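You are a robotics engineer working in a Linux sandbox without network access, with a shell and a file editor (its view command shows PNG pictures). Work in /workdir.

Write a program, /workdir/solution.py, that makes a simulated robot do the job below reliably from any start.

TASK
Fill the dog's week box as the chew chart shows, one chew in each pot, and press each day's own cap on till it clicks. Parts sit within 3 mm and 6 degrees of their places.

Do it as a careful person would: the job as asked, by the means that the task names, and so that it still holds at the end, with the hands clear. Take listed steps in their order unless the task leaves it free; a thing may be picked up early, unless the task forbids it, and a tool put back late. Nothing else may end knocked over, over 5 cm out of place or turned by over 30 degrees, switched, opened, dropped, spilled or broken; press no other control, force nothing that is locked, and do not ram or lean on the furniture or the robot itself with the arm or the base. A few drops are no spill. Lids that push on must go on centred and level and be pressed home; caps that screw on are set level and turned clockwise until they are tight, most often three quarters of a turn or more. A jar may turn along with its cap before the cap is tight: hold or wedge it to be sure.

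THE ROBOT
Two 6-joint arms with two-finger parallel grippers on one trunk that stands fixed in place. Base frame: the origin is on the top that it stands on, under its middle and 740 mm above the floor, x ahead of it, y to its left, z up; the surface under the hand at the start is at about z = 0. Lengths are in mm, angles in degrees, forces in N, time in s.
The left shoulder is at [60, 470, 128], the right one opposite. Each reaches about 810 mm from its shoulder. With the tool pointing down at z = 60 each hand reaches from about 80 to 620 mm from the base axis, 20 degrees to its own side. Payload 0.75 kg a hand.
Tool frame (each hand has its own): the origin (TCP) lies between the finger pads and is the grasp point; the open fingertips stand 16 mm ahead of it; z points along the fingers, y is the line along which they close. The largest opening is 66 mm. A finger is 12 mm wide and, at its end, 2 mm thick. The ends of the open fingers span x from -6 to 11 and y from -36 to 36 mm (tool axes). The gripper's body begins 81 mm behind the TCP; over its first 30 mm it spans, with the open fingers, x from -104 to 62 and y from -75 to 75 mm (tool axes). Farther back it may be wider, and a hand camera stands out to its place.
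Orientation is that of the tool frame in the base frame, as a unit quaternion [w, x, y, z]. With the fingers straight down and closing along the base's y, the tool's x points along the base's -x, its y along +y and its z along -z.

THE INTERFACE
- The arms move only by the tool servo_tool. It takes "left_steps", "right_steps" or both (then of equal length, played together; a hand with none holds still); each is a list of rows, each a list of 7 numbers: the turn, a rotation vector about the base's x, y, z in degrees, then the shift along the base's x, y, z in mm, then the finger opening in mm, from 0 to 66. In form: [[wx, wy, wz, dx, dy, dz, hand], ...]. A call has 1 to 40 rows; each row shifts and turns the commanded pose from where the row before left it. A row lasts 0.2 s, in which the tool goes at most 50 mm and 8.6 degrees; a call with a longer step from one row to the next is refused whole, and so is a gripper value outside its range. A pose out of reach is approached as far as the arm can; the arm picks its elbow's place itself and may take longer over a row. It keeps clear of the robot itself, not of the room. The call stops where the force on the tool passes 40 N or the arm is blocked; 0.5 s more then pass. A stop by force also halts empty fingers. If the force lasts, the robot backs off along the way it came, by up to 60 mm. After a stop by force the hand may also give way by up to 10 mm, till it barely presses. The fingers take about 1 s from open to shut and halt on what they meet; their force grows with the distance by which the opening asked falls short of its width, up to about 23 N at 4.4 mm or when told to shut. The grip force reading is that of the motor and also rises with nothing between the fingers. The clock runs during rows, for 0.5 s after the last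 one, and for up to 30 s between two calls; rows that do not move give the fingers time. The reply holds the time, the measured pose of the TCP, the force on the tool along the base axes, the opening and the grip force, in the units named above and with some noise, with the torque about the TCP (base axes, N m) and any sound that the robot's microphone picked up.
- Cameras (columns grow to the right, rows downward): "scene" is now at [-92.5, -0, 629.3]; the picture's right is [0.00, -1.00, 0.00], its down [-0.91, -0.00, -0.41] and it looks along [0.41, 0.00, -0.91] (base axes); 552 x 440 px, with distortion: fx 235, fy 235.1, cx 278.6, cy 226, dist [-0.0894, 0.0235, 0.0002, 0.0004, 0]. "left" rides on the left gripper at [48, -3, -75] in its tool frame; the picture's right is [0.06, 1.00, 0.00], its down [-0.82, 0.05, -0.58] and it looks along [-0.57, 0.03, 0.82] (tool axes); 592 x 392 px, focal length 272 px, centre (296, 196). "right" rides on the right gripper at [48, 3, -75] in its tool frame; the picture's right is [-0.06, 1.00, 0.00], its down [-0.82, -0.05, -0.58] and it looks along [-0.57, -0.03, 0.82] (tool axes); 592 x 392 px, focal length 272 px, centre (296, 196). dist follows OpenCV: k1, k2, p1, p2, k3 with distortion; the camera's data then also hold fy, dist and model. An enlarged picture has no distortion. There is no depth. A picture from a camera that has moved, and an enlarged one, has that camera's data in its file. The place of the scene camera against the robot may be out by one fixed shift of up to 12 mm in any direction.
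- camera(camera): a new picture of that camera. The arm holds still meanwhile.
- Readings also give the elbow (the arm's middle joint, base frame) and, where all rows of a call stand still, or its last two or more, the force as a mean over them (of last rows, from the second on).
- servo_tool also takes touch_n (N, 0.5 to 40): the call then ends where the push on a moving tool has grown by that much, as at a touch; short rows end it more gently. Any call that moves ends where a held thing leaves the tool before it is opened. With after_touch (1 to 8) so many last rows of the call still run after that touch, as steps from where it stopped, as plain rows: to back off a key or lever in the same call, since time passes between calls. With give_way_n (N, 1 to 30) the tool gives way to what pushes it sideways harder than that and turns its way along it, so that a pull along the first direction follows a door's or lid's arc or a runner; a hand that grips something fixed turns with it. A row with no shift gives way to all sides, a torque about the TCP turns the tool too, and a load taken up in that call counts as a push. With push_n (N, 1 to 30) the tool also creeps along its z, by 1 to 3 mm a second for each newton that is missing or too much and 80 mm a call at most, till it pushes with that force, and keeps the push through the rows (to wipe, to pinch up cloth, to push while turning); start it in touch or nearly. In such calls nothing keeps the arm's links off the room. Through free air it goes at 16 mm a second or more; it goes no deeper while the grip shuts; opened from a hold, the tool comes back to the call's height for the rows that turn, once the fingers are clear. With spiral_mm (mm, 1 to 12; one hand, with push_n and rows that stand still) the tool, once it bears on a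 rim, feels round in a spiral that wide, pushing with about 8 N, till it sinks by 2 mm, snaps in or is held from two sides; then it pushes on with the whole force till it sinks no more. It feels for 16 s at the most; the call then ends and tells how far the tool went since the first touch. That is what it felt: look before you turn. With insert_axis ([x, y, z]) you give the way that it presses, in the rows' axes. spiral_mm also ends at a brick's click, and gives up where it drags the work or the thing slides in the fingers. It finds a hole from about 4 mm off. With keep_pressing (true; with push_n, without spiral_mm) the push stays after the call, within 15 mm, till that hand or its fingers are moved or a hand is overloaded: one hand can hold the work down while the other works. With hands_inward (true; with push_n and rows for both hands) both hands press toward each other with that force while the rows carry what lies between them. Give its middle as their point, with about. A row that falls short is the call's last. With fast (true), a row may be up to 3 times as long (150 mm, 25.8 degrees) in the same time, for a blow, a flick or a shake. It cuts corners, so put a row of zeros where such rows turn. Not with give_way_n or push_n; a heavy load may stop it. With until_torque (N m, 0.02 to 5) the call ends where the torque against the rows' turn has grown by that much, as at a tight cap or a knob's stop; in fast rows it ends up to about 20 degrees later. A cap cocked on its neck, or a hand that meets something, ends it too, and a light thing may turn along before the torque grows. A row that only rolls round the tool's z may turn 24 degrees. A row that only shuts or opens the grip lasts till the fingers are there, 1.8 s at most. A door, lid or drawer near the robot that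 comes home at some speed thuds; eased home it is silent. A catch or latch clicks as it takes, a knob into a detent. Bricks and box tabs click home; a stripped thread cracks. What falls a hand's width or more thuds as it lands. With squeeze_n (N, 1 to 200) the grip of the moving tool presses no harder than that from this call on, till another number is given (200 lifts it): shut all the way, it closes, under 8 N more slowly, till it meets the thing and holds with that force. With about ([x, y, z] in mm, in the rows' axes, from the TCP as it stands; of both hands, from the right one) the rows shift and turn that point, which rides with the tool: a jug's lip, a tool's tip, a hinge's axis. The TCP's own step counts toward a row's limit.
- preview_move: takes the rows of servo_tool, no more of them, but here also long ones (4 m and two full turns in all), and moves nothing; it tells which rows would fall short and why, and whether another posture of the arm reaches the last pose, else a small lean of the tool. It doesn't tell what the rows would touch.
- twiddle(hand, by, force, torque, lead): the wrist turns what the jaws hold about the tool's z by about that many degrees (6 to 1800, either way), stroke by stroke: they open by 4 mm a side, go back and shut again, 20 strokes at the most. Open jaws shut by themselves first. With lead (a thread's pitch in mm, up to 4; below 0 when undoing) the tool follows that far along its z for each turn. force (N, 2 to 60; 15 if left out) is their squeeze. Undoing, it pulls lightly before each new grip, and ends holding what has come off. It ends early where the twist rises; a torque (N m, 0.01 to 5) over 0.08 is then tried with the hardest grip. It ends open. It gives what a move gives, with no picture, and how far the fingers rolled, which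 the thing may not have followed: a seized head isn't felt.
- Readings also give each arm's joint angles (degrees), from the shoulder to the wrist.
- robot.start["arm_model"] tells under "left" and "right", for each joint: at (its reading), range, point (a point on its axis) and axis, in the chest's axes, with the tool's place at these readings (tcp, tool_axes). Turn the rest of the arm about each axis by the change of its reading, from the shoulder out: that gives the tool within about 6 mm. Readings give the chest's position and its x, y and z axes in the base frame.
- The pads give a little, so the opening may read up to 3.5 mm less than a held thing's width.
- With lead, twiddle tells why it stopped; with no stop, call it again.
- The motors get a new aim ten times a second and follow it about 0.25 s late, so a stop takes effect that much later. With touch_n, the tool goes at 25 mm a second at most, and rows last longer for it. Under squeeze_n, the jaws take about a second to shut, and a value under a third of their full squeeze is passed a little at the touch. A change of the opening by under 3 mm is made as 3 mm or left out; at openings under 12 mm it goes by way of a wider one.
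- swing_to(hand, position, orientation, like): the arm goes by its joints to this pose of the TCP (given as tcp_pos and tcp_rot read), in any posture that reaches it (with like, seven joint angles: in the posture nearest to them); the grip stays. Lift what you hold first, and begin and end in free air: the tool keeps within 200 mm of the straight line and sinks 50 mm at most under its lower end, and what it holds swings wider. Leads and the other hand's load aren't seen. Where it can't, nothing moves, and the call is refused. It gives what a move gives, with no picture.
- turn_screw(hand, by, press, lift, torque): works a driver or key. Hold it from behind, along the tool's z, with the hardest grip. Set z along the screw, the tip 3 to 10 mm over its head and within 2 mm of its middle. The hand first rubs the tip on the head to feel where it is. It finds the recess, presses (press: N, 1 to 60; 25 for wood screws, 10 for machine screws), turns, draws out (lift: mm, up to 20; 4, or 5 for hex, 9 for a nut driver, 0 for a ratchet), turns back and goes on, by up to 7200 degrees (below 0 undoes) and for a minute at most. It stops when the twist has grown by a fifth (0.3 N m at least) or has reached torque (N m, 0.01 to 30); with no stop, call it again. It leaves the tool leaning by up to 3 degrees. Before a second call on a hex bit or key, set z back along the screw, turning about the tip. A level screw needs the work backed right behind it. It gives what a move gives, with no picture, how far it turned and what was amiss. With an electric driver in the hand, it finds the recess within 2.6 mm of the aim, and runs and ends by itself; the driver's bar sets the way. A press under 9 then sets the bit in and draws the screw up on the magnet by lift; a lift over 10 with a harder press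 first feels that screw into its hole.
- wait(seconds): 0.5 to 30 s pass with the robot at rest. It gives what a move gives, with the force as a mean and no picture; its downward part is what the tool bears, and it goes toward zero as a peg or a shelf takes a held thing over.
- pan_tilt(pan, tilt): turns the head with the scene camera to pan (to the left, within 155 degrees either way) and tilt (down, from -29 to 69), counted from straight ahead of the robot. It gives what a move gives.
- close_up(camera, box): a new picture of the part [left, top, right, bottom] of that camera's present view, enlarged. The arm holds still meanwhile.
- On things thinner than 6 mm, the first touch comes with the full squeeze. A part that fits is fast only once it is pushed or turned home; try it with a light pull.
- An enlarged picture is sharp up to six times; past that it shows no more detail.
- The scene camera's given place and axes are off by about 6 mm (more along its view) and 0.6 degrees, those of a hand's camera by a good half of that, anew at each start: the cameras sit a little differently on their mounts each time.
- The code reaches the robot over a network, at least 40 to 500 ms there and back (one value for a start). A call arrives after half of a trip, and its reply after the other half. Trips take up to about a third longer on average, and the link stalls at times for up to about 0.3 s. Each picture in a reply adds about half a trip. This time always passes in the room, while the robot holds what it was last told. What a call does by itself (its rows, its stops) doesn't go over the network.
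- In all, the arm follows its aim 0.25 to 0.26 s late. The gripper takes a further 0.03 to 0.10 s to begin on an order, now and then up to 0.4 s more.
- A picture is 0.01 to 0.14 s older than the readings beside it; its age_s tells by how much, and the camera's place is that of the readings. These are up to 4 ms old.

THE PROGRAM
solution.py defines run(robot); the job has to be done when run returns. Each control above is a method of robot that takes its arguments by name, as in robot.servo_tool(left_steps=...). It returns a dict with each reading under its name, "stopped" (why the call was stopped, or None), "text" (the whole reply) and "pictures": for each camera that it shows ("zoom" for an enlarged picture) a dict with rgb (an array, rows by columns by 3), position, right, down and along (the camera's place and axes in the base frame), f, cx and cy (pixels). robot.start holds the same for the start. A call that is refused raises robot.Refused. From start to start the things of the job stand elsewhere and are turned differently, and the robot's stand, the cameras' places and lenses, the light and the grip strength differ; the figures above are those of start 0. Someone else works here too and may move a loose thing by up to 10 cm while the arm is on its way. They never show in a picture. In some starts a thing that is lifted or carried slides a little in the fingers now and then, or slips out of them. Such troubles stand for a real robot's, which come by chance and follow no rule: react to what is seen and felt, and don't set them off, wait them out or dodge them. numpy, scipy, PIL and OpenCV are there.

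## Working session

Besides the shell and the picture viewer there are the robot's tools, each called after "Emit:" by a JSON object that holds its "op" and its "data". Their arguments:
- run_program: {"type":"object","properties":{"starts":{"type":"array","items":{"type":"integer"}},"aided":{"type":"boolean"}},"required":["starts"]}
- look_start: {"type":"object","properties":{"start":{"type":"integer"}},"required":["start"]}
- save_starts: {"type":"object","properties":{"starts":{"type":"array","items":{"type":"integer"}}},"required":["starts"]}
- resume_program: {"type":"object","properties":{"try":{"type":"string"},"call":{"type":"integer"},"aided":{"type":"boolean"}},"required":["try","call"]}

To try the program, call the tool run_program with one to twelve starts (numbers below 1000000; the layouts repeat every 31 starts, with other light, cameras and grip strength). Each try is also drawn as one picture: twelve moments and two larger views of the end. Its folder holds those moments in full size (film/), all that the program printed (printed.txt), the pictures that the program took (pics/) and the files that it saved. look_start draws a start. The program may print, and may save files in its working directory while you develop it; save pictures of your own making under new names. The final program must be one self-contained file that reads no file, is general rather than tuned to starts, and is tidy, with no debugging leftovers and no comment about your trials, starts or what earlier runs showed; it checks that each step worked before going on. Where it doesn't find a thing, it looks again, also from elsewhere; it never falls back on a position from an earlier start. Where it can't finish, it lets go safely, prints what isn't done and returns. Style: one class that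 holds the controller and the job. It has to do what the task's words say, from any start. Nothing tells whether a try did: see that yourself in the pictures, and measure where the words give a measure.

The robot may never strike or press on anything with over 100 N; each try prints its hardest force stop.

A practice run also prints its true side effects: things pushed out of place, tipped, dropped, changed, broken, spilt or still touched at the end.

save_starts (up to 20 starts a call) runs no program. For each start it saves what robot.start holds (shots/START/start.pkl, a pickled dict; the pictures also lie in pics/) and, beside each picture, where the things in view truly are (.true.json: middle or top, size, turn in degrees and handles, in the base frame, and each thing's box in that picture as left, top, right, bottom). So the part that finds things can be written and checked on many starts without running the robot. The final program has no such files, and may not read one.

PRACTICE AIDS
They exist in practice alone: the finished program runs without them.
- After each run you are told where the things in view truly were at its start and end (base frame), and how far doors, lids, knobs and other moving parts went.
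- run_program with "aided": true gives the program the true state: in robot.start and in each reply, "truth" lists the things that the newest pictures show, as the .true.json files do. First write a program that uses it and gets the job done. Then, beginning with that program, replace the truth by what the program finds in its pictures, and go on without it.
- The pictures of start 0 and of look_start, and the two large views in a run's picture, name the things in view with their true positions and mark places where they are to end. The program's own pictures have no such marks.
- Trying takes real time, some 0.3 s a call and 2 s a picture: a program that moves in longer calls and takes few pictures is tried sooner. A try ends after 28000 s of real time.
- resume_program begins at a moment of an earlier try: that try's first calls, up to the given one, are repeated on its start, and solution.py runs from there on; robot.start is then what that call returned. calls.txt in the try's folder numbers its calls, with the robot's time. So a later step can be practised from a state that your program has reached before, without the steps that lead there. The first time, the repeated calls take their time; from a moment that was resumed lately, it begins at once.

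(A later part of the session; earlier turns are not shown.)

```bash
cd /workdir; sed -n 1,470p src/c_job.py
```

```text
# ---------------------------------------------------------------- the controller and the job

def require(condition, trouble):
    if not condition:
        raise RuntimeError(trouble)


def make_arm(start, name):
    model, tool = start["arm_model"][name], read_pose(start, name)
    bends = np.array([*np.array(model["point"])[[1, 3, 5]], model["tcp"]])
    arm = SimpleNamespace(name=name, side=1 if name == "left" else -1, shoulder=bends[0] + start["chest position"],
                          links=np.linalg.norm(np.diff(bends, axis=0), axis=1))
    # The commanded pose and what each joint's command needs on top of the angle that it is to read.
    arm.command, arm.bias = pose(tool_axes(0), tool[:3, 3] + (0, 0, 6)), np.zeros(6)
    arm.drive_doubt = np.diag(np.r_[3, 3, 6, np.full(3, 0.2 * DEG), np.full(6, 0.4 * DEG)] ** 2)
    arm.offsets, arm.offset_doubt = np.zeros(8), OFFSET_DOUBT
    arm.given_mount = arm.mount = inv(tool) @ picture_pose(start["pictures"][name])
    arm.gains, arm.finger_shifts = white_balance(start["pictures"][name]), []
    arm.opening, arm.held, arm.grasp, arm.parked, arm.sighted = 66.0, None, None, False, False
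    arm.failures = []
    return arm


def make_thing(kind, colour, place):
    return SimpleNamespace(kind=kind, colour=colour, pose=place, lying=False,
                           name="week box" if kind == "box" else f"{colour} {kind}")


def best_of(ways):
    """The stance that costs least."""
    return min(ways.values(), key=lambda way: way[0])[1]


def square_yaws(thing):
    """The yaws at which the fingers meet a chew's flat sides, or leave a tilted cap's slant as it is."""
    if thing.kind == "cap":
        uphill = np.arctan2(thing.pose[1, 2], thing.pose[0, 2])
        return uphill + np.array([-15, 0, 15, 165, 180, 195]) * DEG if tilt_of(thing.pose) > 12 * DEG else []
    sides, width, corner = (2, HEIGHT, 0) if thing.lying else CHEWS[thing.colour]
    return yaw_of(thing.pose) + np.arange(sides) * 2 * np.pi / sides if corner < width / 2 else []


def upright_lean(arm):
    """The tool's lean at which the held thing is upright."""
    return np.arctan2(-arm.grasp[0, 2], -arm.grasp[2, 2])


def between_fingers(grasp):
    """A cap's pose in the tool's frame as the fingers leave it: centred, and tilted only about the closing line."""
    axes = rot_y(np.arctan2(grasp[0, 2], grasp[2, 2]))
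    middle = np.array([0, 0, HEIGHT / 2])
    return pose(axes, apply(grasp, middle) * (1, 0, 1) - axes @ middle)


class WeekBoxJob:
    """Surveys the table, does one step with the hand camera's help, and surveys again.

    A step that does not work raises RuntimeError; the hand then lets go safely and the step is planned anew.
    """

    def __init__(self, robot):
        self.robot = robot
        self.arms = [make_arm(robot.start, name) for name in ("left", "right")]
        self.pan = self.box = self.chart = self.dish = self.bare_box = None
        self.menu, self.loose = [None] * 7, []
        self.filled, self.occupied, self.capped, self.clicked = set(), set(), set(), set()
        self.clicks = 0
        self.note(robot.start)

    # ------------------------------------------------------------ moving the soft joints

    def note(self, reply):
        self.reply = reply
        self.clicks += "snap" in str(reply.get("heard"))
        for arm in self.arms:
            arm.q = inverse(arm, read_pose(reply, arm.name))
            arm.width = reply[arm.name + "_gripper_width"]

    def send(self, arm, aims, **options):
        """Command these joint angles, one after the other."""
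        rows = []
        for aim in aims:
            tool = forward(arm, aim)
            turn = turn_of(tool[:3, :3] @ arm.command[:3, :3].T) / DEG
            shift = tool[:3, 3] - arm.command[:3, 3]
            count = int(max(np.linalg.norm(turn) / 8.4, np.linalg.norm(shift) / 49)) + 1
            rows += [[*map(float, turn / count), *map(float, shift / count), float(arm.opening)]] * count
            arm.command = tool
        arm.parked = False
        for first in range(0, len(rows), 40):
            self.note(self.robot.servo_tool(**{arm.name + "_steps": rows[first:first + 40]}, **options))
            if self.reply["stopped"]:
                arm.command = forward(arm, arm.q)
                arm.drive_doubt = arm.drive_doubt + np.diag(np.r_[np.full(3, 4), np.full(3, DEG), np.zeros(6)] ** 2)
                break

    def aim(self, arm, q, way=0):
        """The command that brings the joints to q when they come this way; with no way it keeps them there."""
        return q + sag(q) + arm.bias + way * FRICTION

    def learn(self, arm, aim, way, doubt, travel):
        """Learn, from where the joints have come to rest, where the command lies and what they need."""
        drift = (0.02 * DEG) ** 2 + (0.0006 * travel) ** 2
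        arm.drive_doubt = arm.drive_doubt + np.diag(np.r_[np.zeros(6), np.full(6, drift)])
        slopes = np.c_[-np.linalg.inv(point_slopes(arm, aim)), np.eye(6)]
        gain = arm.drive_doubt @ slopes.T @ np.linalg.inv(slopes @ arm.drive_doubt @ slopes.T + np.diag(doubt ** 2))
        step = gain @ (aim - self.aim(arm, arm.q, way))
        arm.drive_doubt = arm.drive_doubt - gain @ slopes @ arm.drive_doubt
        arm.command = pose(rot(step[3:6]) @ arm.command[:3, :3], arm.command[:3, 3] + step[:3])
        arm.bias = arm.bias + step[6:]

    def follow(self, arm, path, learn=True):
        """Go through these joint readings and come to rest at the last."""
        way, aims, start = np.zeros(6), [], arm.q
        for before, q in zip([start, *path], path):
            way = np.where(np.abs(q - before) > 0.01 * DEG, np.sign(q - before), way)
            if not aims:
                aims.append(self.aim(arm, before, 0.8 * way))
            aims.append(self.aim(arm, q, way))
        self.send(arm, aims + aims[-1:] * 4 + [self.aim(arm, path[-1])])
        travel = np.abs(path[-1] - start).sum()
        drift = (0.02 * DEG) ** 2 + min(0.004 * travel, 0.2 * DEG) ** 2
        arm.offset_doubt = arm.offset_doubt + np.diag(np.r_[np.full(6, drift), 0, 0])
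        require(not self.reply["stopped"], f"the {arm.name} arm stopped: {self.reply['stopped']}")
        if learn:
            crept = np.sign(arm.q - start) * (np.abs(arm.q - start) > 0.08 * DEG)
            doubt = np.where(way, SCATTER, np.where(crept, 1.5 * SCATTER, 2 * FRICTION + DEG))
            self.learn(arm, aims[-1], np.where(way, way, crept), doubt, travel)

    def tool(self, arm, q=None):
        """Where the tool truly is, now or at these readings."""
        return pose(place=(*arm.offsets[6:], 0)) @ forward(arm, (arm.q if q is None else q) + arm.offsets[:6])

    def joints(self, arm, tool):
        """The readings at which the tool truly has this pose."""
        return inverse(arm, pose(place=(*-arm.offsets[6:], 0)) @ tool) - arm.offsets[:6]

    def slopes(self, arm, point):
        return point_slopes(arm, arm.q + arm.offsets[:6], point)

    def move(self, arm, last):
        """Go to these readings along a straight line, slowing toward its end."""
        ends = [forward(arm, q)[:3, 3] for q in (arm.q, last)]
        count = int(max(np.linalg.norm(ends[1] - ends[0]) / 20, np.abs(last - arm.q).max() / (6 * DEG))) + 1
        shares = np.r_[np.arange(1, count), count - 0.4, count - 0.1, count] / count
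        self.follow(arm, [inverse(arm, pose(forward(arm, arm.q + share * (last - arm.q))[:3, :3],
                                            ends[0] + share * (ends[1] - ends[0]))) for share in shares])

    def lift(self, arm, height, learn=True):
        """Raise or lower the hand by the shoulder alone, while friction holds all other joints still."""
        turn = height / self.slopes(arm, GRIP)[2, 1]
        shares = np.linspace(0, 1, int(abs(turn) / (0.6 * DEG)) + 2)[1:]
        self.follow(arm, [arm.q + np.eye(6)[1] * share * turn for share in shares], learn)

    def rise(self, arm, z):
        """Take the grip point straight up to z, or by the shoulder where the arm is stretched."""
        height = z - apply(self.tool(arm), GRIP)[2]
        if height > 8 and arm.q[2] < 60 * DEG:
            self.lift(arm, height)
        elif height > 8:
            self.move(arm, self.joints(arm, pose(place=(0, 0, height)) @ self.tool(arm)))

    def hover(self, arm, goal, height):
        """Go to where the shoulder alone can lower the tool to the goal."""
        q = self.joints(arm, goal)
        self.move(arm, q - np.eye(6)[1] * height / np.hypot(*(goal[:3, 3] - arm.shoulder)[:2]))

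    def line_up(self, arm, point, target, tolerance):
        """Steer a point of the tool over a target, for the shoulder to lower it; returns how far it has to go.

        point and target are asked anew after each correction, so they may look again.
        """
        for tries_left in range(6, -1, -1):
            goal, held = target(), point()
            q = arm.q.copy()
            for _ in range(2):
                slopes = point_slopes(arm, q + arm.offsets[:6], held)[:3]
                q[1] += (goal - apply(self.tool(arm, q), held))[2] / slopes[2, 1]
            miss = goal - apply(self.tool(arm, q), held)
            _log('line_up', miss[:2])  # DEV
            if np.linalg.norm(miss) < tolerance * (1 if tries_left > 2 else 1.5) or not tries_left:
                require(np.linalg.norm(miss) < 3 * tolerance, f"the {arm.name} hand does not get to its place")
                return apply(self.tool(arm), held)[2] - goal[2]
            joints = [0, 1, 2] if np.linalg.norm(miss) > 3 else [1, 3, 4] if np.sin(q[4]) > 0.5 else [0, 1, 4]
            q[joints] += np.linalg.solve(slopes[:, joints], miss)
            self.follow(arm, [np.r_[q[0], arm.q[1], q[2:]]])

    def lower(self, arm, point, z, learn=True):
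        """Bring a point of the tool to the height z by the shoulder."""
        for _ in range(3):
            height = z - apply(self.tool(arm), point)[2]
            if abs(height) < 1.2:
                break
            self.lift(arm, height, learn)

    def push(self, arm, point, force):
        """Press straight down with this force at a point of the tool."""
        torques = self.slopes(arm, point)[2] * -force
        aim = self.aim(arm, arm.q, np.tanh(torques / STIFFNESS / FRICTION * 4))
        first = inverse(arm, arm.command)
        self.send(arm, [first + share * (aim + torques / STIFFNESS - first) for share in (0.33, 0.67, 1, 1, 1)])

    def relax(self, arm):
        self.send(arm, [self.aim(arm, arm.q)] * 2)

    def grip(self, arm, opening, **options):
        arm.opening = float(np.clip(opening, 0, 66))
        self.send(arm, [inverse(arm, arm.command)] * 2, **options)

    # ------------------------------------------------------------ seeing with the hand's camera

    def hand_view(self, arm, points=None):
        """A picture from the hand, enlarged round these world points, with the camera's true pose."""
        if points is None:
            picture = self.robot.camera(camera=arm.name)["pictures"][arm.name]
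        else:
            plain = make_view(self.robot.start["pictures"][arm.name], arm.gains)
            pixels = project(plain, apply(inv(self.tool(arm) @ arm.mount), points))
            half = np.minimum(max(np.ptp(pixels, axis=0) / plain.size) * plain.size / 2 + (18, 12), plain.size / 2)
            middle = np.clip((pixels.max(0) + pixels.min(0)) / 2, half, plain.size - half)
            box = [int(edge) for edge in np.r_[middle - half, middle + half]]
            picture = self.robot.close_up(camera=arm.name, box=box)["pictures"]["zoom"]
        view = make_view(picture, arm.gains)
        if points is None and not arm.held and arm.width > 20:
            self.find_mount(arm, view)
        view.pose = self.tool(arm) @ arm.mount
        view.covers = [apply(inv(arm.mount), shape) for side in (-1, 1) for shape in finger_shapes(side, arm.width - 1)]
        return view

    def find_mount(self, arm, view):
        """Refine where the camera sits against the fingertips that it sees."""
        arm.finger_shifts = arm.finger_shifts[-20:] + [find_fingers(view, inv(arm.given_mount), arm.width)]
        shifts, trust = (np.array(column) for column in zip(*arm.finger_shifts))
        agree = trust / (1 + ((shifts[:, None] - shifts) ** 2).sum(2)) ** 2
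        weights = agree[(agree.sum(1) * trust ** 0.5).argmax()]
        middle = weights @ shifts / weights.sum()
        weights = trust / (1 + ((shifts - middle) ** 2).sum(1) / 2) ** 2
        arm.mount = arm.given_mount @ pose(place=-weights @ shifts / weights.sum())

    def parts(self, thing, placing=None):
        if thing.kind == "box":
            return box_parts(inv(placing)[:3, 3], self.capped)
        return [(loose_shape(thing), thing.colour)]

    def step_slopes(self, arm, place):
        """How the step by which a thing is seen off its pose changes with the arm's offsets."""
        slopes = np.c_[self.slopes(arm, apply(inv(self.tool(arm)), place[:3, 3])), np.eye(6)[:, :2]]
        return -np.kron(np.eye(2), place[:3, :3].T) @ slopes

    def sight(self, arm):
        """Find the arm's offsets roughly, by laying all known things at once on a picture from the hand."""
        view, frame = self.hand_view(arm), level_pose(self.tool(arm))
        groups = [] if self.dish is None else [(self.dish, [(rounded(DISH_HALF, 12, DISH_TOP), "grey")])]
        groups += [(thing.pose, self.parts(thing, inv(view.pose) @ thing.pose)) for thing in [self.box] + self.loose]
        parts = [(apply(inv(frame) @ place, points), colour) for place, group in groups for points, colour in group]
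        slopes = self.step_slopes(arm, frame)
        spread = slopes @ OFFSET_DOUBT @ slopes.T + np.diag(np.r_[3, 3, 3, np.full(3, 1.5 * DEG)] ** 2)
        gain = OFFSET_DOUBT @ slopes.T @ np.linalg.inv(spread)
        arm.offsets = arm.offsets + gain @ best_step(view, parts, inv(view.pose) @ frame, view.covers, spread)
        arm.offset_doubt, arm.sighted = OFFSET_DOUBT - 0.7 * gain @ spread @ gain.T, True
        _log('sighted', arm.name, arm.offsets[:6] / DEG, arm.offsets[6:])  # DEV

    def fit_standing(self, arm, thing, view, reach):
        """Fit a thing that stands level in a hand's view, up to reach from where it is expected."""
        covers = view.covers + ([apply(inv(arm.mount) @ arm.grasp, loose_shape(arm.held))] if arm.held else [])
        expected = placing = inv(view.pose) @ thing.pose
        parts, slopes = self.parts(thing, placing), self.step_slopes(arm, thing.pose)
        own = np.r_[np.full(2, 6 if reach > 5 else 1.5), 0.2, 0.1 * DEG, 0.1 * DEG, (1.5 if reach else 0.3) * DEG]
        if reach and thing.kind == "box":
            spread = slopes @ arm.offset_doubt @ slopes.T + np.diag(own ** 2)
            placing = placing @ small_pose(best_step(view, parts, placing, covers, spread))
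        elif reach:
            placing = best_shift(view, parts, placing, covers, reach, [0])
        if reach and thing.kind == "chew":
            sides = 2 if thing.lying else CHEWS[thing.colour][0]
            placing = best_shift(view, parts, placing, covers, 3, np.arange(-180, 180, 30) / sides * DEG)
            turn = pose(rot_z(yaw_of(inv(expected) @ placing)))
            expected, slopes, own[5] = expected @ turn, self.step_slopes(arm, thing.pose @ turn), 10 * DEG
        spread = slopes @ arm.offset_doubt @ slopes.T + np.diag(own ** 2)
        fit = fit_outline(view, parts, placing, expected, spread, covers, (10, 6, 4, 3) if reach else (6, 4, 3))
        step = step_of(inv(expected) @ fit.placing)
        return SimpleNamespace(**vars(fit), step=step, slopes=slopes, spread=spread, thing=thing)

    def locate(self, arm, thing, view, reach=0.0):
        """Find a standing thing in a hand's view; this refines both its place and the arm's offsets."""
        fit = self.fit_standing(arm, thing, view, reach)
        if thing.kind == "chew" and fit.share < 0.8:
            toppled = self.fit_standing(arm, SimpleNamespace(**{**vars(thing), "lying": not thing.lying}), view, reach)
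            fit = toppled if toppled.share > fit.share + 0.12 else fit
        if fit.share < 0.5:
            return False
        gain = arm.offset_doubt @ fit.slopes.T @ np.linalg.inv(fit.spread)
        arm.offsets = arm.offsets + gain @ fit.step
        spread_left = np.linalg.inv(np.linalg.inv(fit.spread) + fit.weight)
        arm.offset_doubt = arm.offset_doubt - gain @ (fit.spread - spread_left) @ gain.T
        view.pose = self.tool(arm) @ arm.mount
        thing.pose, thing.lying = level_pose(view.pose @ fit.placing, thing.pose[2, 3]), fit.thing.lying
        return True

    def locate_tilted(self, thing, view):
        """Fit a cap that need not stand level in a hand's view."""
        fit = find_cap(view, thing.colour, inv(view.pose) @ thing.pose)
        if fit.found:
            thing.pose = view.pose @ fit.placing
            thing.pose[2, 3] = max(thing.pose[2, 3] - 1, CAP_RADIUS * np.sin(tilt_of(thing.pose)))
            _log('tilted', thing.pose[:3, 3], tilt_of(thing.pose) / DEG, fit.score)  # DEV
        return fit.found

    def locate_held(self, arm, view):
        """Fit the held thing in a hand's view; this refines how it sits between the fingers."""
        if arm.held.kind == "cap":
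            fit = fit_cap(view, arm.held.colour, inv(arm.mount) @ between_fingers(arm.grasp), (3.5, 0.8, 3.5), (1.2, 4))
            fit = fit if fit.found else find_cap(view, arm.held.colour, fit.placing)
            arm.grasp = arm.mount @ fit.placing if fit.found else arm.grasp
            return fit.found
        expected, parts = inv(arm.mount) @ arm.grasp, self.parts(arm.held)
        spread = np.diag(np.r_[2, 2, 1.5, 1.5 * DEG, 1.5 * DEG, 5 * DEG] ** 2)
        fit = fit_outline(view, parts, expected, expected, spread, view.covers, (10, 6, 4, 3))
        if fit.share < 0.7:
            slid = best_shift(view, parts, expected, view.covers, 10, (0,))
            again = fit_outline(view, parts, slid, expected, spread * 9, view.covers, (16, 10, 6, 4, 3))
            fit = again if again.share > fit.share + 0.1 else fit
        if fit.share > 0.5:
            arm.grasp = arm.mount @ fit.placing
        return fit.share > 0.5

    def holds(self, arm):
        least, most = HOLDS[arm.held.kind].widths
        return least < arm.width < most

    def look(self, arm, thing, reach=0.0, enlarged=False):
        """Find a thing, and what the hand holds, in a new picture from the hand."""
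        around = ring(32 if thing.kind == "cap" else 21, 8, 12) + thing.pose[:3, 3]
        view = self.hand_view(arm, around if enlarged else None)
        if arm.held:
            require(self.holds(arm), f"the {arm.held.name} has left the fingers")
            if arm.held.kind == "cap":
                require(self.locate_held(arm, view), f"the {arm.held.name} sits askew in the fingers")
            elif (self.tool(arm) @ arm.grasp)[2, 3] > POT_TOP + 1:  # Any lower, the pot hides the chew's foot.
                self.locate_held(arm, view)
        standing = thing.kind != "cap" or thing.pose[2, 3] <= DISH_FLOOR and tilt_of(thing.pose) < DEG
        found = standing and (self.locate(arm, thing, view, reach) or reach < 10 and self.locate(arm, thing, view, 10))
        arm.sighted = found or thing.kind == "cap" and self.locate_tilted(thing, view)
        require(arm.sighted, f"the {thing.name} is not where it was")
        return view

    def chew_in_pot(self, view, day):
        return chew_shown(view, apply(self.box.pose, np.vstack([ring(r, 29, 12, pot_middle(day)) for r in (2, 5, 8)])))

    def cap_is_seated(self, view, day):
        """Whether the day's cap lies level and centred on its pot."""
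        expected = inv(view.pose) @ self.box.pose @ pose(place=pot_middle(day, CAP_SEAT + 2))
        fit = fit_cap(view, DAYS[day], expected, (3.5, 3.5, 3), (4, 4))
        fit = fit if fit.found else find_cap(view, DAYS[day], expected)
        require(fit.found, f"the {DAYS[day]} cap is not on its pot")
        off = inv(expected) @ fit.placing
        _log('seat', day, off[:3, 3], tilt_of(off) / DEG, fit.found)  # DEV
        return np.hypot(*off[:2, 3]) < 2.2 and off[2, 3] < 4 and tilt_of(off) < 5 * DEG

    # ------------------------------------------------------------ seeing with the scene camera

    def scene_view(self, pan):
        if pan != self.pan:
            self.note(self.robot.pan_tilt(pan=pan, tilt=60))
            self.pan, self.bare_box = pan, None
        tiles = [self.robot.close_up(camera="scene", box=[left, top, left + 240, top + 200])["pictures"]["zoom"]
                 for top in (16, 200) for left in (0, 156, 312)]
        picture = join_tiles(tiles)
        return make_view(picture, white_balance(picture))

    def survey(self):
        """Find the box, the chart, the dish and the loose caps and chews, with both arms out of the way."""
        for arm in self.arms:
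            self.park(arm)
        for pan in (0, 25, -25):
            view = self.scene_view(pan)
            box = find_box(view, self.capped, self.box and self.box.pose)
            if box is not None:
                view.pose[2, 3] -= box[2, 3]
                box = level_pose(box)
            chart = find_chart(view)
            self.chart = self.chart if chart is None else chart
            if chart is not None:
                self.menu = [known or read for known, read in zip(self.menu, read_chart(view, chart))]
            if box is not None and all(self.menu):
                break
        require(box is not None, "the week box is not to be seen")
        require(self.chart is not None, "the chew chart is not to be seen")
        self.box = make_thing("box", "wood", box)
        self.capped = {day for day in range(7) if self.cap_on_pot(view, day)}
        self.occupied = {day for day in set(range(7)) - self.capped if self.chew_in_pot(view, day)}
        above = self.table_top(view)
        dish = find_dish(above)
        self.dish = self.dish if dish is None else dish
        self.loose = []
        self.collect(above)
        self.capped |= {day for day in self.clicked if DAYS[day] in self.missing()}
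        self.clicked &= self.capped
        on_box = from_above(view, box @ pose(place=(0, 0, 28)), np.array(BOARD_HALF) + 30, [])
        if not self.missing():
            self.bare_box = on_box
        elif self.bare_box:
            self.collect(news(on_box, self.bare_box))
        _surveyed(self, view)  # DEV

    def table_top(self, view):
        """A view laid on the table, without the box and the chart."""
        box = np.vstack([points for points, _ in box_parts(np.zeros(3), self.capped)]) * (1.02, 1.08, 1)
        covers = [apply(self.box.pose, box), apply(self.chart, chart_parts()[0][0])]
        return on_mat(from_above(view, pose(place=(360, -20, 10)), (400, 640),
                                 [apply(inv(view.pose), points) for points in covers] + view.covers))

    def missing(self):
        """How many things of each colour are still needed and have not been found."""
        wanted = Counter(DAYS[day] for day in range(7) if day not in self.capped)
        wanted.update(self.menu[day] for day in range(7) if day not in self.filled and self.menu[day])
        return wanted - Counter(thing.colour for thing in self.loose)

    def collect(self, above):
        """Add the missing things that a view from above shows to the loose ones."""
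        for colour, count in sorted(self.missing().items(), key=lambda item: (item[0] in CHEWS, item[0] == "joint")):
            kind = "chew" if colour in CHEWS else "cap"
            spots = [spot for spot in find_spots(above, colour) if not self.explained(spot, kind)]
            for spot in spots[:count]:
                self.loose.append(make_thing(kind, colour, pose(place=(*spot[:2], self.floor(spot, kind)))))

    def search(self, colour):
        """Look for a missing thing from the hands, one part of the table after the other."""
        for arm in self.arms:
            self.park(self.arms[arm is self.arms[0]])
            for bearing in np.array([-10, -50, -85]) * arm.side * DEG:
                ways = self.stances(arm, arm.shoulder + rot_z(bearing) @ (340, 0, 40), arm.width, self.obstacles(arm))
                if ways and colour in self.missing():
                    self.travel(arm, best_of(ways))
                    self.collect(self.table_top(self.hand_view(arm)))

    def cap_on_pot(self, view, day):
        top = np.vstack([ring(r, CAP_SEAT + HEIGHT, 16, pot_middle(day)) for r in (12, 16)])
        tints = sample(view.tints, project(view, apply(inv(view.pose) @ self.box.pose, top))[None])[0]
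        return likeness(tints, DAYS[day]).mean() > 0.45

    def explained(self, spot, kind):
        """Whether a spot of colour belongs to a thing already found, or is a chew in a pot."""
        places = [(thing.pose[:3, 3], 30 if thing.kind == "cap" else 14) for thing in self.loose]
        places += [(apply(self.box.pose, pot_middle(day)), POT_BORE) for day in range(7) if kind == "chew"]
        return any(np.hypot(*(spot - place)[:2]) < reach for place, reach in places)

    def on_dish(self, place):
        return self.dish is not None and (np.abs(apply(inv(self.dish), place)[:2]) < DISH_HALF).all()

    def floor(self, place, kind):
        """The height at which a thing's foot is to be expected at this place."""
        if (np.abs(apply(inv(self.box.pose), place)[:2]) < np.array(BOARD_HALF) + (10 if kind == "cap" else 2)).all():
            return CAP_SEAT + 4 if kind == "cap" else BOARD_TOP
        return DISH_FLOOR if self.on_dish(place) else 0.0

    # ------------------------------------------------------------ planning

    def obstacles(self, arm, target=None, pot=None):
        """All that the hand has to keep off when it works on the target thing or on a day's pot."""
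        shift = np.r_[arm.offsets[6:], 0]
        found = [post(shift, 53, 60, 6), post(shift - (20, 0, 0), 28, 600, 8), post(shift, 2000, -8, 1)]
        for other in self.arms:
            found += [post(other.shoulder + shift, 116, 60, 8), post(other.shoulder + shift, 72, 170, 8)]
        if self.chart is not None:
            slope, half = 1 / np.tan(CHART_LEAN), (CHART_SIZE[0] / 2, CHART_DEPTH / 2)
            found.append(block(self.chart @ pose(place=(0, half[1], 0)), half, 5, 2 + half[1] * slope, 8, slope))
        return np.array(found + self.low_things(target, pot))

    def low_things(self, target=None, pot=None):
```

```bash
cd /workdir; sed -n 470,900p src/c_job.py
```

```text
    def low_things(self, target=None, pot=None):
        found = [post(thing.pose[:3, 3], CAP_RADIUS if thing.kind == "cap" else 10, thing.pose[2, 3] + HEIGHT, 3)
                 for thing in self.loose if thing is not target]
        if target and self.on_dish(target.pose[:3, 3]):
            for way in np.array([(1, 0), (-1, 0), (0, 1), (0, -1)]):
                rim = self.dish @ pose(place=(*way * (np.array(DISH_HALF) - 2.5), 0))
                found.append(block(rim, np.where(way, 2.5, DISH_HALF), 2, DISH_TOP, 2))
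        elif self.dish is not None:
            found.append(block(self.dish, DISH_HALF, 10, DISH_TOP, 3))
        if self.box:
            found.append(block(self.box.pose, BOARD_HALF, 4, BOARD_TOP, 3))
            for day in range(7):
                radius, top = (CAP_RADIUS, CAP_SEAT + HEIGHT + 1) if day in self.capped else (POT_RADIUS, POT_TOP)
                found += [] if day == pot else [post(apply(self.box.pose, pot_middle(day)), radius, top, 2)]
        return found

    def effort(self, arm, stance, opening, obstacles):
        """How near a stance comes to obstacles and to the ends of the joints' ranges."""
        tool = stance_pose(stance)
        q = self.joints(arm, tool)
        strain = np.exp(np.minimum(np.maximum(JOINT_RANGE[0] - q, q - JOINT_RANGE[1]) / JOINT_MARGIN, 5)).sum()
        if strain > 3:
            return TOO_TIGHT * strain
        room = np.maximum(*gaps(apply(tool, hand_points(round(opening))), obstacles)).min(1) / obstacles[:, 8]
        return TOO_TIGHT * (strain + np.exp(-max(room.min(), -5)))

    def stances(self, arm, place, opening, obstacles, yaws=YAWS, leans=LEANS):
        """For each lean that works, the cost and stance of the best way to have the grip point at a place."""
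        bearing, best = np.arctan2(*(place - arm.shoulder)[1::-1]), {}
        failed_yaws = np.array([stance[3] for stance in arm.failures if np.hypot(*(stance[:2] - place[:2])) < 25])
        for lean in leans:
            for roll in wrap(np.asarray(yaws) - bearing):
                stance = np.r_[place, bearing + roll, lean]
                effort = self.effort(arm, stance, opening, obstacles)
                if effort < TOO_TIGHT:
                    effort = max(effort, self.effort(arm, at_height(stance, CARRY_HEIGHT), opening, obstacles))
                shunned = (0.3 + 0.7 * (np.abs(wrap(failed_yaws - stance[3])) < 40 * DEG)).sum()
                cost = effort + shunned + (lean / (24 * DEG)) ** 2 + 0.15 * roll ** 2
                if effort < TOO_TIGHT and cost < best.get(lean, (np.inf,))[0]:
                    best[lean] = (cost, stance)
        return best

    def grips(self, arm, thing, place=None, **choices):
        """The ways to hold a thing, where it stands or with its foot at another place."""
        hold = HOLDS[thing.kind]
        point = apply(thing.pose if place is None else pose(place=place), (0, 0, hold.height))
        return self.stances(arm, point, hold.opening, self.obstacles(arm, thing), **choices)

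    def pot_stances(self, arm, day, z, opening, thing=None):
        place = apply(self.box.pose, pot_middle(day, z))
        return self.stances(arm, place, opening, self.obstacles(arm, thing, day), YAWS + yaw_of(self.box.pose))

    def cheapest(self, picks, puts):
        """The best carry, given each arm's ways to pick a thing and to put it: cost, arm and both stances."""
        carries = [(pick[lean][0] + put[lean][0], arm, pick[lean][1], put[lean][1])
                   for arm, pick, put in zip(self.arms, picks, puts) for lean in pick if lean in put]
        return min(carries, key=lambda carry: carry[0], default=(np.inf, None, None, None))

    def free_spots(self, near, count):
        """Places on the bare mat with room round them, spread out and the nearest first."""
        grid = np.array([(x, y, 0.0) for x in range(120, 481, 20) for y in range(-400, 401, 20)])
        room = gaps(grid, np.delete(self.obstacles(self.arms[0]), 2, 0))[0].min(0)
        spots = []
        order = np.argsort(np.linalg.norm(grid - near, axis=1) - 4 * np.minimum(room, 70))
        for spot in grid[order[room[order] > 48]]:
            if len(spots) < count and all(np.linalg.norm(spot - other) > 55 for other in spots):
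                spots.append(spot)
        return spots

    def plan(self, things, day):
        """Which of these things to take toward the day's pot, and how: straight there or first to the mat."""
        hold = HOLDS[things[0].kind]
        puts = [self.pot_stances(arm, day, CAP_SEAT + 1 + hold.height, hold.opening - 8, things[0])
                for arm in self.arms]
        picks = [[self.grips(arm, thing) for arm in self.arms] for thing in things]
        plans = [(*self.cheapest(pick, puts), thing, True) for thing, pick in zip(things, picks)]
        if min(plan[0] for plan in plans) > 3:
            for spot in self.free_spots((250, 0, 0), 12):
                there = [self.grips(arm, things[0], spot, yaws=YAWS[::2]) for arm in self.arms]
                onward = 3 + self.cheapest(there, puts)[0]
                for thing, pick in zip(things, picks):
                    cost, *carry = self.cheapest(pick, there)
                    plans.append((cost + onward, *carry, thing, False))
        best = min(plans, key=lambda plan: plan[0])
        _log('plan', day, things[0].name, best[0], best[1] and best[1].name, best[2], best[3], best[5])  # DEV
        require(np.isfinite(best[0]), f"no hand can take the {things[0].name} to its pot")
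        return best[1:]

    def route(self, arm, goal, day=None):
        """Stances on a clear way to the goal that takes a held thing over the bare mat where it can."""
        def unwound(stance):
            bearing = np.arctan2(*(stance[:3] - arm.shoulder)[1::-1])
            return np.r_[stance[:3], bearing + wrap(stance[3] - bearing), stance[4]]

        def spaced(corners):
            pace = 24 if arm.held else 36
            legs = [np.linspace(first, last, int(max(np.linalg.norm((last - first)[:3]) / pace,
                                                     np.linalg.norm((last - first)[3:]) / (7 * DEG))) + 2)[1:]
                    for first, last in zip(corners, corners[1:])]
            return np.vstack(legs)

        start, goal = unwound(stance_of(self.tool(arm))), unwound(goal)
        ends = [[goal]]
        if day is not None:
            ends += [[goal + np.r_[side * self.box.pose[:3, 1], 0, 0], goal] for side in (-65, 55)]
        stops = [[]]
        for bearing in np.arange(-100, 41, 20) * arm.side * DEG:
            for radius in (270, 360, 450):
                place = arm.shoulder[:2] + rot_z(bearing)[:2, 0] * radius
                stops += [[np.r_[place, (start[2] + goal[2]) / 2, yaw, 0]] for yaw in np.linspace(start[3], goal[3], 3)]
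        obstacles, below = self.obstacles(arm, arm.held), np.array(self.low_things(arm.held))
        paths = [spaced([start, *stop, *end]) for stop in stops for end in ends]
        costs = [0.1 * len(path) + (0.4 * (gaps(path, below)[0].min(0) < 15).sum() if arm.held else 0)
                 for path in paths]
        opening = max(arm.width, arm.opening)
        least = max(self.effort(arm, stance, opening, obstacles) for stance in (start, goal))
        best = (np.inf, None)
        for number in np.argsort(costs):
            if costs[number] + 2 * least >= best[0] - 0.2:
                break
            worst = least
            for stance in paths[number]:
                worst = max(worst, self.effort(arm, stance, opening, obstacles))
                if costs[number] + 2 * worst >= best[0] or worst > max(TOO_TIGHT, least + 1):
                    break
            else:
                best = (costs[number] + 2 * worst, paths[number])
        require(best[1] is not None, f"the {arm.name} hand has no clear way")
        _log('route', len(best[1]), 'cost %.1f least %.1f' % (best[0], least))  # DEV
        return best[1]

    def travel(self, arm, goal, day=None):
        path = [self.joints(arm, stance_pose(stance)) for stance in self.route(arm, goal, day)]
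        before = ([arm.q] + path)[-2]
        self.follow(arm, path[:-1] + [before + share * (path[-1] - before) for share in (0.6, 0.9, 1)])

    def park(self, arm):
        if not arm.parked:
            self.rise(arm, LOOK_HEIGHT)
            outward = arm.side * 30 * DEG
            arm.opening = HOLDS["cap"].opening
            self.travel(arm, np.r_[arm.shoulder + rot_z(outward) @ (240, 0, 62), outward, 0])
            if not arm.finger_shifts:
                self.hand_view(arm)
            arm.parked = True

    def approach(self, arm, stance, thing):
        """Bring the empty hand over a stance and find the thing from there."""
        self.park(self.arms[arm is self.arms[0]])

        def hang_back(z):
            return at_height(stance, z) - np.r_[rot_z(stance[3])[:, 0] * max(stance[4], 0) * (z - stance[2]) / 2, 0, 0]
        if not arm.sighted:
            self.travel(arm, hang_back(LOOK_HEIGHT + 25))
            self.sight(arm)
        self.travel(arm, hang_back(LOOK_HEIGHT if thing.kind == "cap" else CARRY_HEIGHT))
        return self.look(arm, thing, 20)

    # ------------------------------------------------------------ handling things

    def pick(self, arm, thing, stance):
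        hold = HOLDS[thing.kind]
        arm.opening = hold.opening
        self.approach(arm, stance, thing)

        def over(height):
            return np.r_[apply(thing.pose, (0, 0, hold.height)) + (0, 0, height), stance[3:]]
        clear = 26 if thing.pose[2, 3] <= DISH_FLOOR else 34
        self.move(arm, self.joints(arm, stance_pose(over(clear))))
        self.look(arm, thing, 4, enlarged=True)
        ways = (self.grips(arm, thing, yaws=square_yaws(thing), leans=stance[4:])
                or self.grips(arm, thing, yaws=stance[3:4], leans=stance[4:]) or self.grips(arm, thing))
        require(ways, f"there is no room for the fingers beside the {thing.name}")
        planned, stance = stance, best_of(ways)
        turn = np.abs(wrap(stance[3:] - planned[3:])).max()
        if turn > 50 * DEG:
            self.rise(arm, CARRY_HEIGHT)
            self.travel(arm, at_height(stance, CARRY_HEIGHT))
        if turn > DEG:
            self.move(arm, self.joints(arm, stance_pose(over(clear - 6))))
            self.look(arm, thing, 4, enlarged=True)
        self.hover(arm, stance_pose(over(0)), 8)
        self.line_up(arm, lambda: GRIP, lambda: over(0)[:3], 1.2)
        self.lower(arm, GRIP, over(0)[2])
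        _log('at grip', apply(inv(self.tool(arm)), over(0)[:3]) - GRIP)  # DEV
        require(apply(self.tool(arm), GRIP)[2] < over(4.5)[2], f"the fingers do not get down beside the {thing.name}")
        self.grip(arm, 0, squeeze_n=hold.squeeze)
        arm.held, arm.grasp = thing, inv(self.tool(arm)) @ thing.pose
        if thing.kind == "cap":
            arm.grasp = between_fingers(arm.grasp)
        arm.grasp[1, 3] = 0
        require(self.holds(arm), f"the fingers missed the {thing.name}")
        self.rise(arm, CARRY_HEIGHT)
        require(self.holds(arm), f"the {thing.name} has left the fingers")
        require(tilt_of(thing.pose) < 10 * DEG, f"the {thing.name} sits askew in the fingers")

    def holding(self, arm, stance, place):
        """The tool's pose near a stance that has the held thing upright with its foot at a place."""
        axes = tool_axes(*stance[3:])
        turn = np.cross(axes @ arm.grasp[:3, 2], (0, 0, 1))
        axes = rot(turn * min(1, 12 * DEG / (np.linalg.norm(turn) + 1e-9))) @ axes
        return pose(axes, place - axes @ arm.grasp[:3, 3])

    def release(self, arm, gap):
        """Open by a gap, but not so far that the fingers jam, and go clear above what was held."""
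        self.grip(arm, arm.width + gap)
        if arm.width < arm.opening - 1.5:
            self.grip(arm, arm.width - 3)
        hold, arm.held = HOLDS[arm.held.kind], None
        self.lift(arm, 26)
        self.grip(arm, hold.opening, squeeze_n=FULL_SQUEEZE)

    def droop(self, arm):
        """How far the held thing's lowest point lies below the middle of its foot."""
        return -(loose_shape(arm.held) @ (self.tool(arm) @ arm.grasp)[2, :3]).min()

    def let_down(self, arm, floor):
        """Lower the held thing till its lowest point is at this height, and let it go."""
        self.lower(arm, arm.grasp[:3, 3], floor + self.droop(arm), learn=False)
        self.release(arm, 14)

    def set_down(self, arm, stance):
        height = CARRY_HEIGHT + 2 * self.droop(arm)
        self.rise(arm, height)
        self.travel(arm, at_height(stance, height))
        require(self.holds(arm), f"the {arm.held.name} has left the fingers")
        self.locate_held(arm, self.hand_view(arm))
        self.hover(arm, self.holding(arm, stance, np.r_[stance[:2], 0]), 12)
        self.let_down(arm, 0)

    def over_pot(self, arm, day, z, tolerance):
        """Line the held thing up for the shoulder to lower its foot to the height z in the pot's middle."""
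        def target():
            self.look(arm, self.box)
            return apply(self.box.pose, pot_middle(day, z))
        return self.line_up(arm, lambda: arm.grasp[:3, 3], target, tolerance)

    def bring(self, arm, day, stance, z, height):
        """Carry the held thing to hover over its place at the height z in the day's pot."""
        self.travel(arm, at_height(stance, CARRY_HEIGHT), day)
        self.look(arm, self.box, 20)
        require(arm.held.kind == "chew" or abs(upright_lean(arm) - stance[4]) < 13 * DEG,
                f"the {arm.held.name} sits askew in the fingers")
        self.hover(arm, self.holding(arm, stance, apply(self.box.pose, pot_middle(day, z))), height)

    def lowest_foot(self, arm):
        """How low the held chew's foot can go in a pot's middle before the fingers come near its rim."""
        tool = self.tool(arm)
        edges = apply(tool, finger_edges(arm.width)) - apply(tool, arm.grasp[:3, 3])
        return max(POT_TOP - edges[np.hypot(*edges[:, :2].T) > POT_BORE - RIM_GAP, 2].min(), BOARD_TOP + 3)

    def put_in_pot(self, arm, day, stance):
        """The fingers do not fit into a pot: the chew is let go as low as they allow, so that it lands centred."""
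        self.bring(arm, day, stance, 28, 18)
        self.over_pot(arm, day, POT_TOP, 1.5)
        self.lower(arm, arm.grasp[:3, 3], POT_TOP + 4)
        for _ in range(3):
            z = self.lowest_foot(arm)
            if abs(self.over_pot(arm, day, z, 0.8)) < 1.3:
                break
            self.lower(arm, arm.grasp[:3, 3], z, learn=False)
        _log('tips', apply(inv(self.box.pose) @ self.tool(arm), TIP) - pot_middle(day, 0), 'z', z, 'lean', stance_of(self.tool(arm))[4] / DEG, 'w', arm.width, arm.held.colour, arm.name)  # DEV
        _log('at release', apply(inv(self.box.pose) @ self.tool(arm), arm.grasp[:3, 3]) - pot_middle(day, 0))  # DEV
        self.release(arm, 3.6)
        view = self.look(arm, self.box)
        require(self.chew_in_pot(view, day) == self.menu[day], f"no chew shows in {DAYS[day]}'s pot")
        self.filled.add(day)

    def put_on_pot(self, arm, day, stance):
        self.bring(arm, day, stance, 40, 10)
        self.over_pot(arm, day, 42, 1.0)
        clicks = self.clicks
        for _ in range(3):
            self.lower(arm, arm.grasp[:3, 3], 40)
            self.over_pot(arm, day, POT_TOP - 0.5, 0.6)
            self.lower(arm, arm.grasp[:3, 3], CAP_SEAT + 2.5, learn=False)
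            self.look(arm, self.box)
            cap = pose(place=-pot_middle(day, 0)) @ inv(self.box.pose) @ self.tool(arm) @ arm.grasp
            _log('engaged', cap[:3, 3], tilt_of(cap) / DEG)  # DEV
            caught = cap[2, 3] < POT_TOP - 2.5 or cap[2, 3] < POT_TOP - 0.7 and np.hypot(*cap[:2, 3]) < 1.2
            if self.clicks > clicks or caught and tilt_of(cap) < 6 * DEG:
                break
        else:
            raise RuntimeError(f"the {DAYS[day]} cap does not go over its pot")
        self.release(arm, 14)
        self.capped.add(day)
        if self.clicks > clicks:
            self.clicked.add(day)

    def visit(self, day):
        """Bring an empty hand over the day's pot; returns the arm, its stance for pressing and its view."""
        ways = [(cost + (arm.parked or abs(wrap(stance[3] - stance_of(self.tool(arm))[3])) / 2), arm, stance)
                for arm in self.arms for cost, stance in self.pot_stances(arm, day, CAP_SEAT + HEIGHT + 6, 6).values()]
        require(ways, f"no hand reaches {DAYS[day]}'s pot")
        _, arm, stance = min(ways, key=lambda way: way[0])
        arm.opening = HOLDS["cap"].opening
        return arm, stance, self.approach(arm, stance, self.box)

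    def press(self, arm, day, stance):
        """Press the cap that lies on the day's pot with the shut fingertips till it clicks."""
        top = CAP_SEAT + HEIGHT + 1
        self.grip(arm, 6, squeeze_n=FULL_SQUEEZE)
        point, axes = TIP + (np.clip(stance[4] / DEG, -4, 4), 0, 0), tool_axes(*stance[3:])

        def target():
            self.look(arm, self.box)
            return apply(self.box.pose, pot_middle(day, top))
        self.hover(arm, pose(axes, apply(self.box.pose, pot_middle(day, top)) - axes @ point), 9)
        self.lift(arm, -self.line_up(arm, lambda: point, target, 1.2), learn=False)
        clicks = self.clicks
        for force in range(8, 44, 4):
            self.push(arm, point, force)
            _log('push', force, apply(inv(self.box.pose) @ self.tool(arm), point) - pot_middle(day, 0), self.reply[arm.name + '_force'])  # DEV
            if self.clicks > clicks or self.reply["stopped"]:
                break
        self.relax(arm)
        self.lift(arm, 25, learn=False)
        require(self.clicks > clicks, f"the {DAYS[day]} cap does not click")
        self.clicked.add(day)

    def recover(self):
        """Set down on the mat what a hand still holds."""
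        for arm in self.arms:
            if arm.held:
                self.grip(arm, 0)
                if not self.holds(arm):
                    arm.held = None
                    self.grip(arm, arm.width + 10, squeeze_n=FULL_SQUEEZE)
                    continue
                self.rise(arm, CARRY_HEIGHT)
                self.locate_held(arm, self.hand_view(arm))
                lean = np.clip(upright_lean(arm), LEANS[0], LEANS[-1])
                spots = self.free_spots(apply(self.tool(arm), GRIP), 8)
                ways = {number: way for number, spot in enumerate(spots)
                        for way in self.grips(arm, arm.held, spot, leans=[lean]).values()}
                require(ways, f"there is no room to set the {arm.held.name} down")
                self.set_down(arm, best_of(ways))

    def withdraw(self, arm):
        """Put down, where it is, what could not be taken anywhere else, and take the hand away."""
        if arm.held:
            below = np.array(self.low_things(arm.held))
            beside = gaps(apply(self.tool(arm), [GRIP]), below)[0][:, 0]
            self.let_down(arm, below[beside < CAP_RADIUS, 6].max(initial=0))
        self.park(arm)

    # ------------------------------------------------------------ the job

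    def fetch(self, colour, day, put):
        if not any(thing.colour == colour for thing in self.loose):
            self.search(colour)
        things = [thing for thing in self.loose if thing.colour == colour]
        require(things, f"no loose {colour} {'chew' if colour in CHEWS else 'cap'} is to be seen")
        things = [thing for thing in things if thing.pose[2, 3] > DISH_FLOOR] or things
        arm, pick, place, thing, direct = self.plan(things, day)
        self.pick(arm, thing, pick)
        if direct:
            put(arm, day, place)
        else:
            self.set_down(arm, place)
        self.loose = [other for other in self.loose if other is not thing]

    def fill(self, day):
        chew = self.menu[day]
        require(chew, f"the chart's row for {DAYS[day]} is not to be read")
        if day in self.occupied or chew in self.missing():
            there = self.chew_in_pot(self.visit(day)[2], day)
            require(there in (None, chew), f"a {there} chew lies in {DAYS[day]}'s pot")
            if there:
                self.filled.add(day)
                return
        self.fetch(chew, day, self.put_in_pot)

    def close(self, day):
        if day not in self.capped:
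            self.fetch(DAYS[day], day, self.put_on_pot)
        if day in self.capped - self.clicked:
            arm, stance, view = self.visit(day)
            if self.cap_is_seated(view, day):
                self.press(arm, day, stance)
            else:
                print(f"The {DAYS[day]} cap lies askew and is put on anew.")
                self.capped.discard(day)
                place = self.box.pose @ pose(place=pot_middle(day, CAP_SEAT + 4))
                self.loose.append(make_thing("cap", DAYS[day], place))
                self.fetch(DAYS[day], day, self.put_on_pot)

    def next_step(self, attempts):
        """All chews come first, then the caps, from the right arm outward; a step that drags on waits its turn."""
        pots = apply(self.box.pose, [pot_middle(day) for day in range(7)])
        days = sorted(range(7), key=lambda day: np.linalg.norm(pots[day] - self.arms[1].shoulder))
        for action, due in ((self.fill, set(days) - self.filled), (self.close, self.filled - self.clicked)):
            steps = [(action, day) for day in days if day in due and attempts[action, day] < 9]
            if steps:
                return min(steps, key=lambda step: attempts[step] // 3)
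        return None

    def work(self):
        attempts = Counter()
        for _ in range(80):
            step = None
            try:
                self.recover()
                self.survey()
                step = self.next_step(attempts)
                if step is None:
                    break
                step[0](step[1])
            except (RuntimeError, self.robot.Refused) as trouble:
                print(f"Trying again: {trouble}.")
                _log('TROUBLE', trouble)  # DEV
                for arm in self.arms:
                    arm.failures += [] if arm.parked else [stance_of(self.tool(arm))]
            attempts[step] += 1
            if attempts[None] > 8:
                break
        for arm in self.arms:
            try:
                self.withdraw(arm)
            except (RuntimeError, self.robot.Refused) as trouble:
                print(f"The {arm.name} hand stays where it is: {trouble}.")
        undone = [f"{DAYS[day]}'s {'cap' if day in self.filled else 'chew and cap'}"
                  for day in range(7) if day not in self.clicked]
        print("Not done: " + ", ".join(undone) + "." if undone else "The week box is filled and closed.")


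def run(robot):
    WeekBoxJob(robot).work()
```

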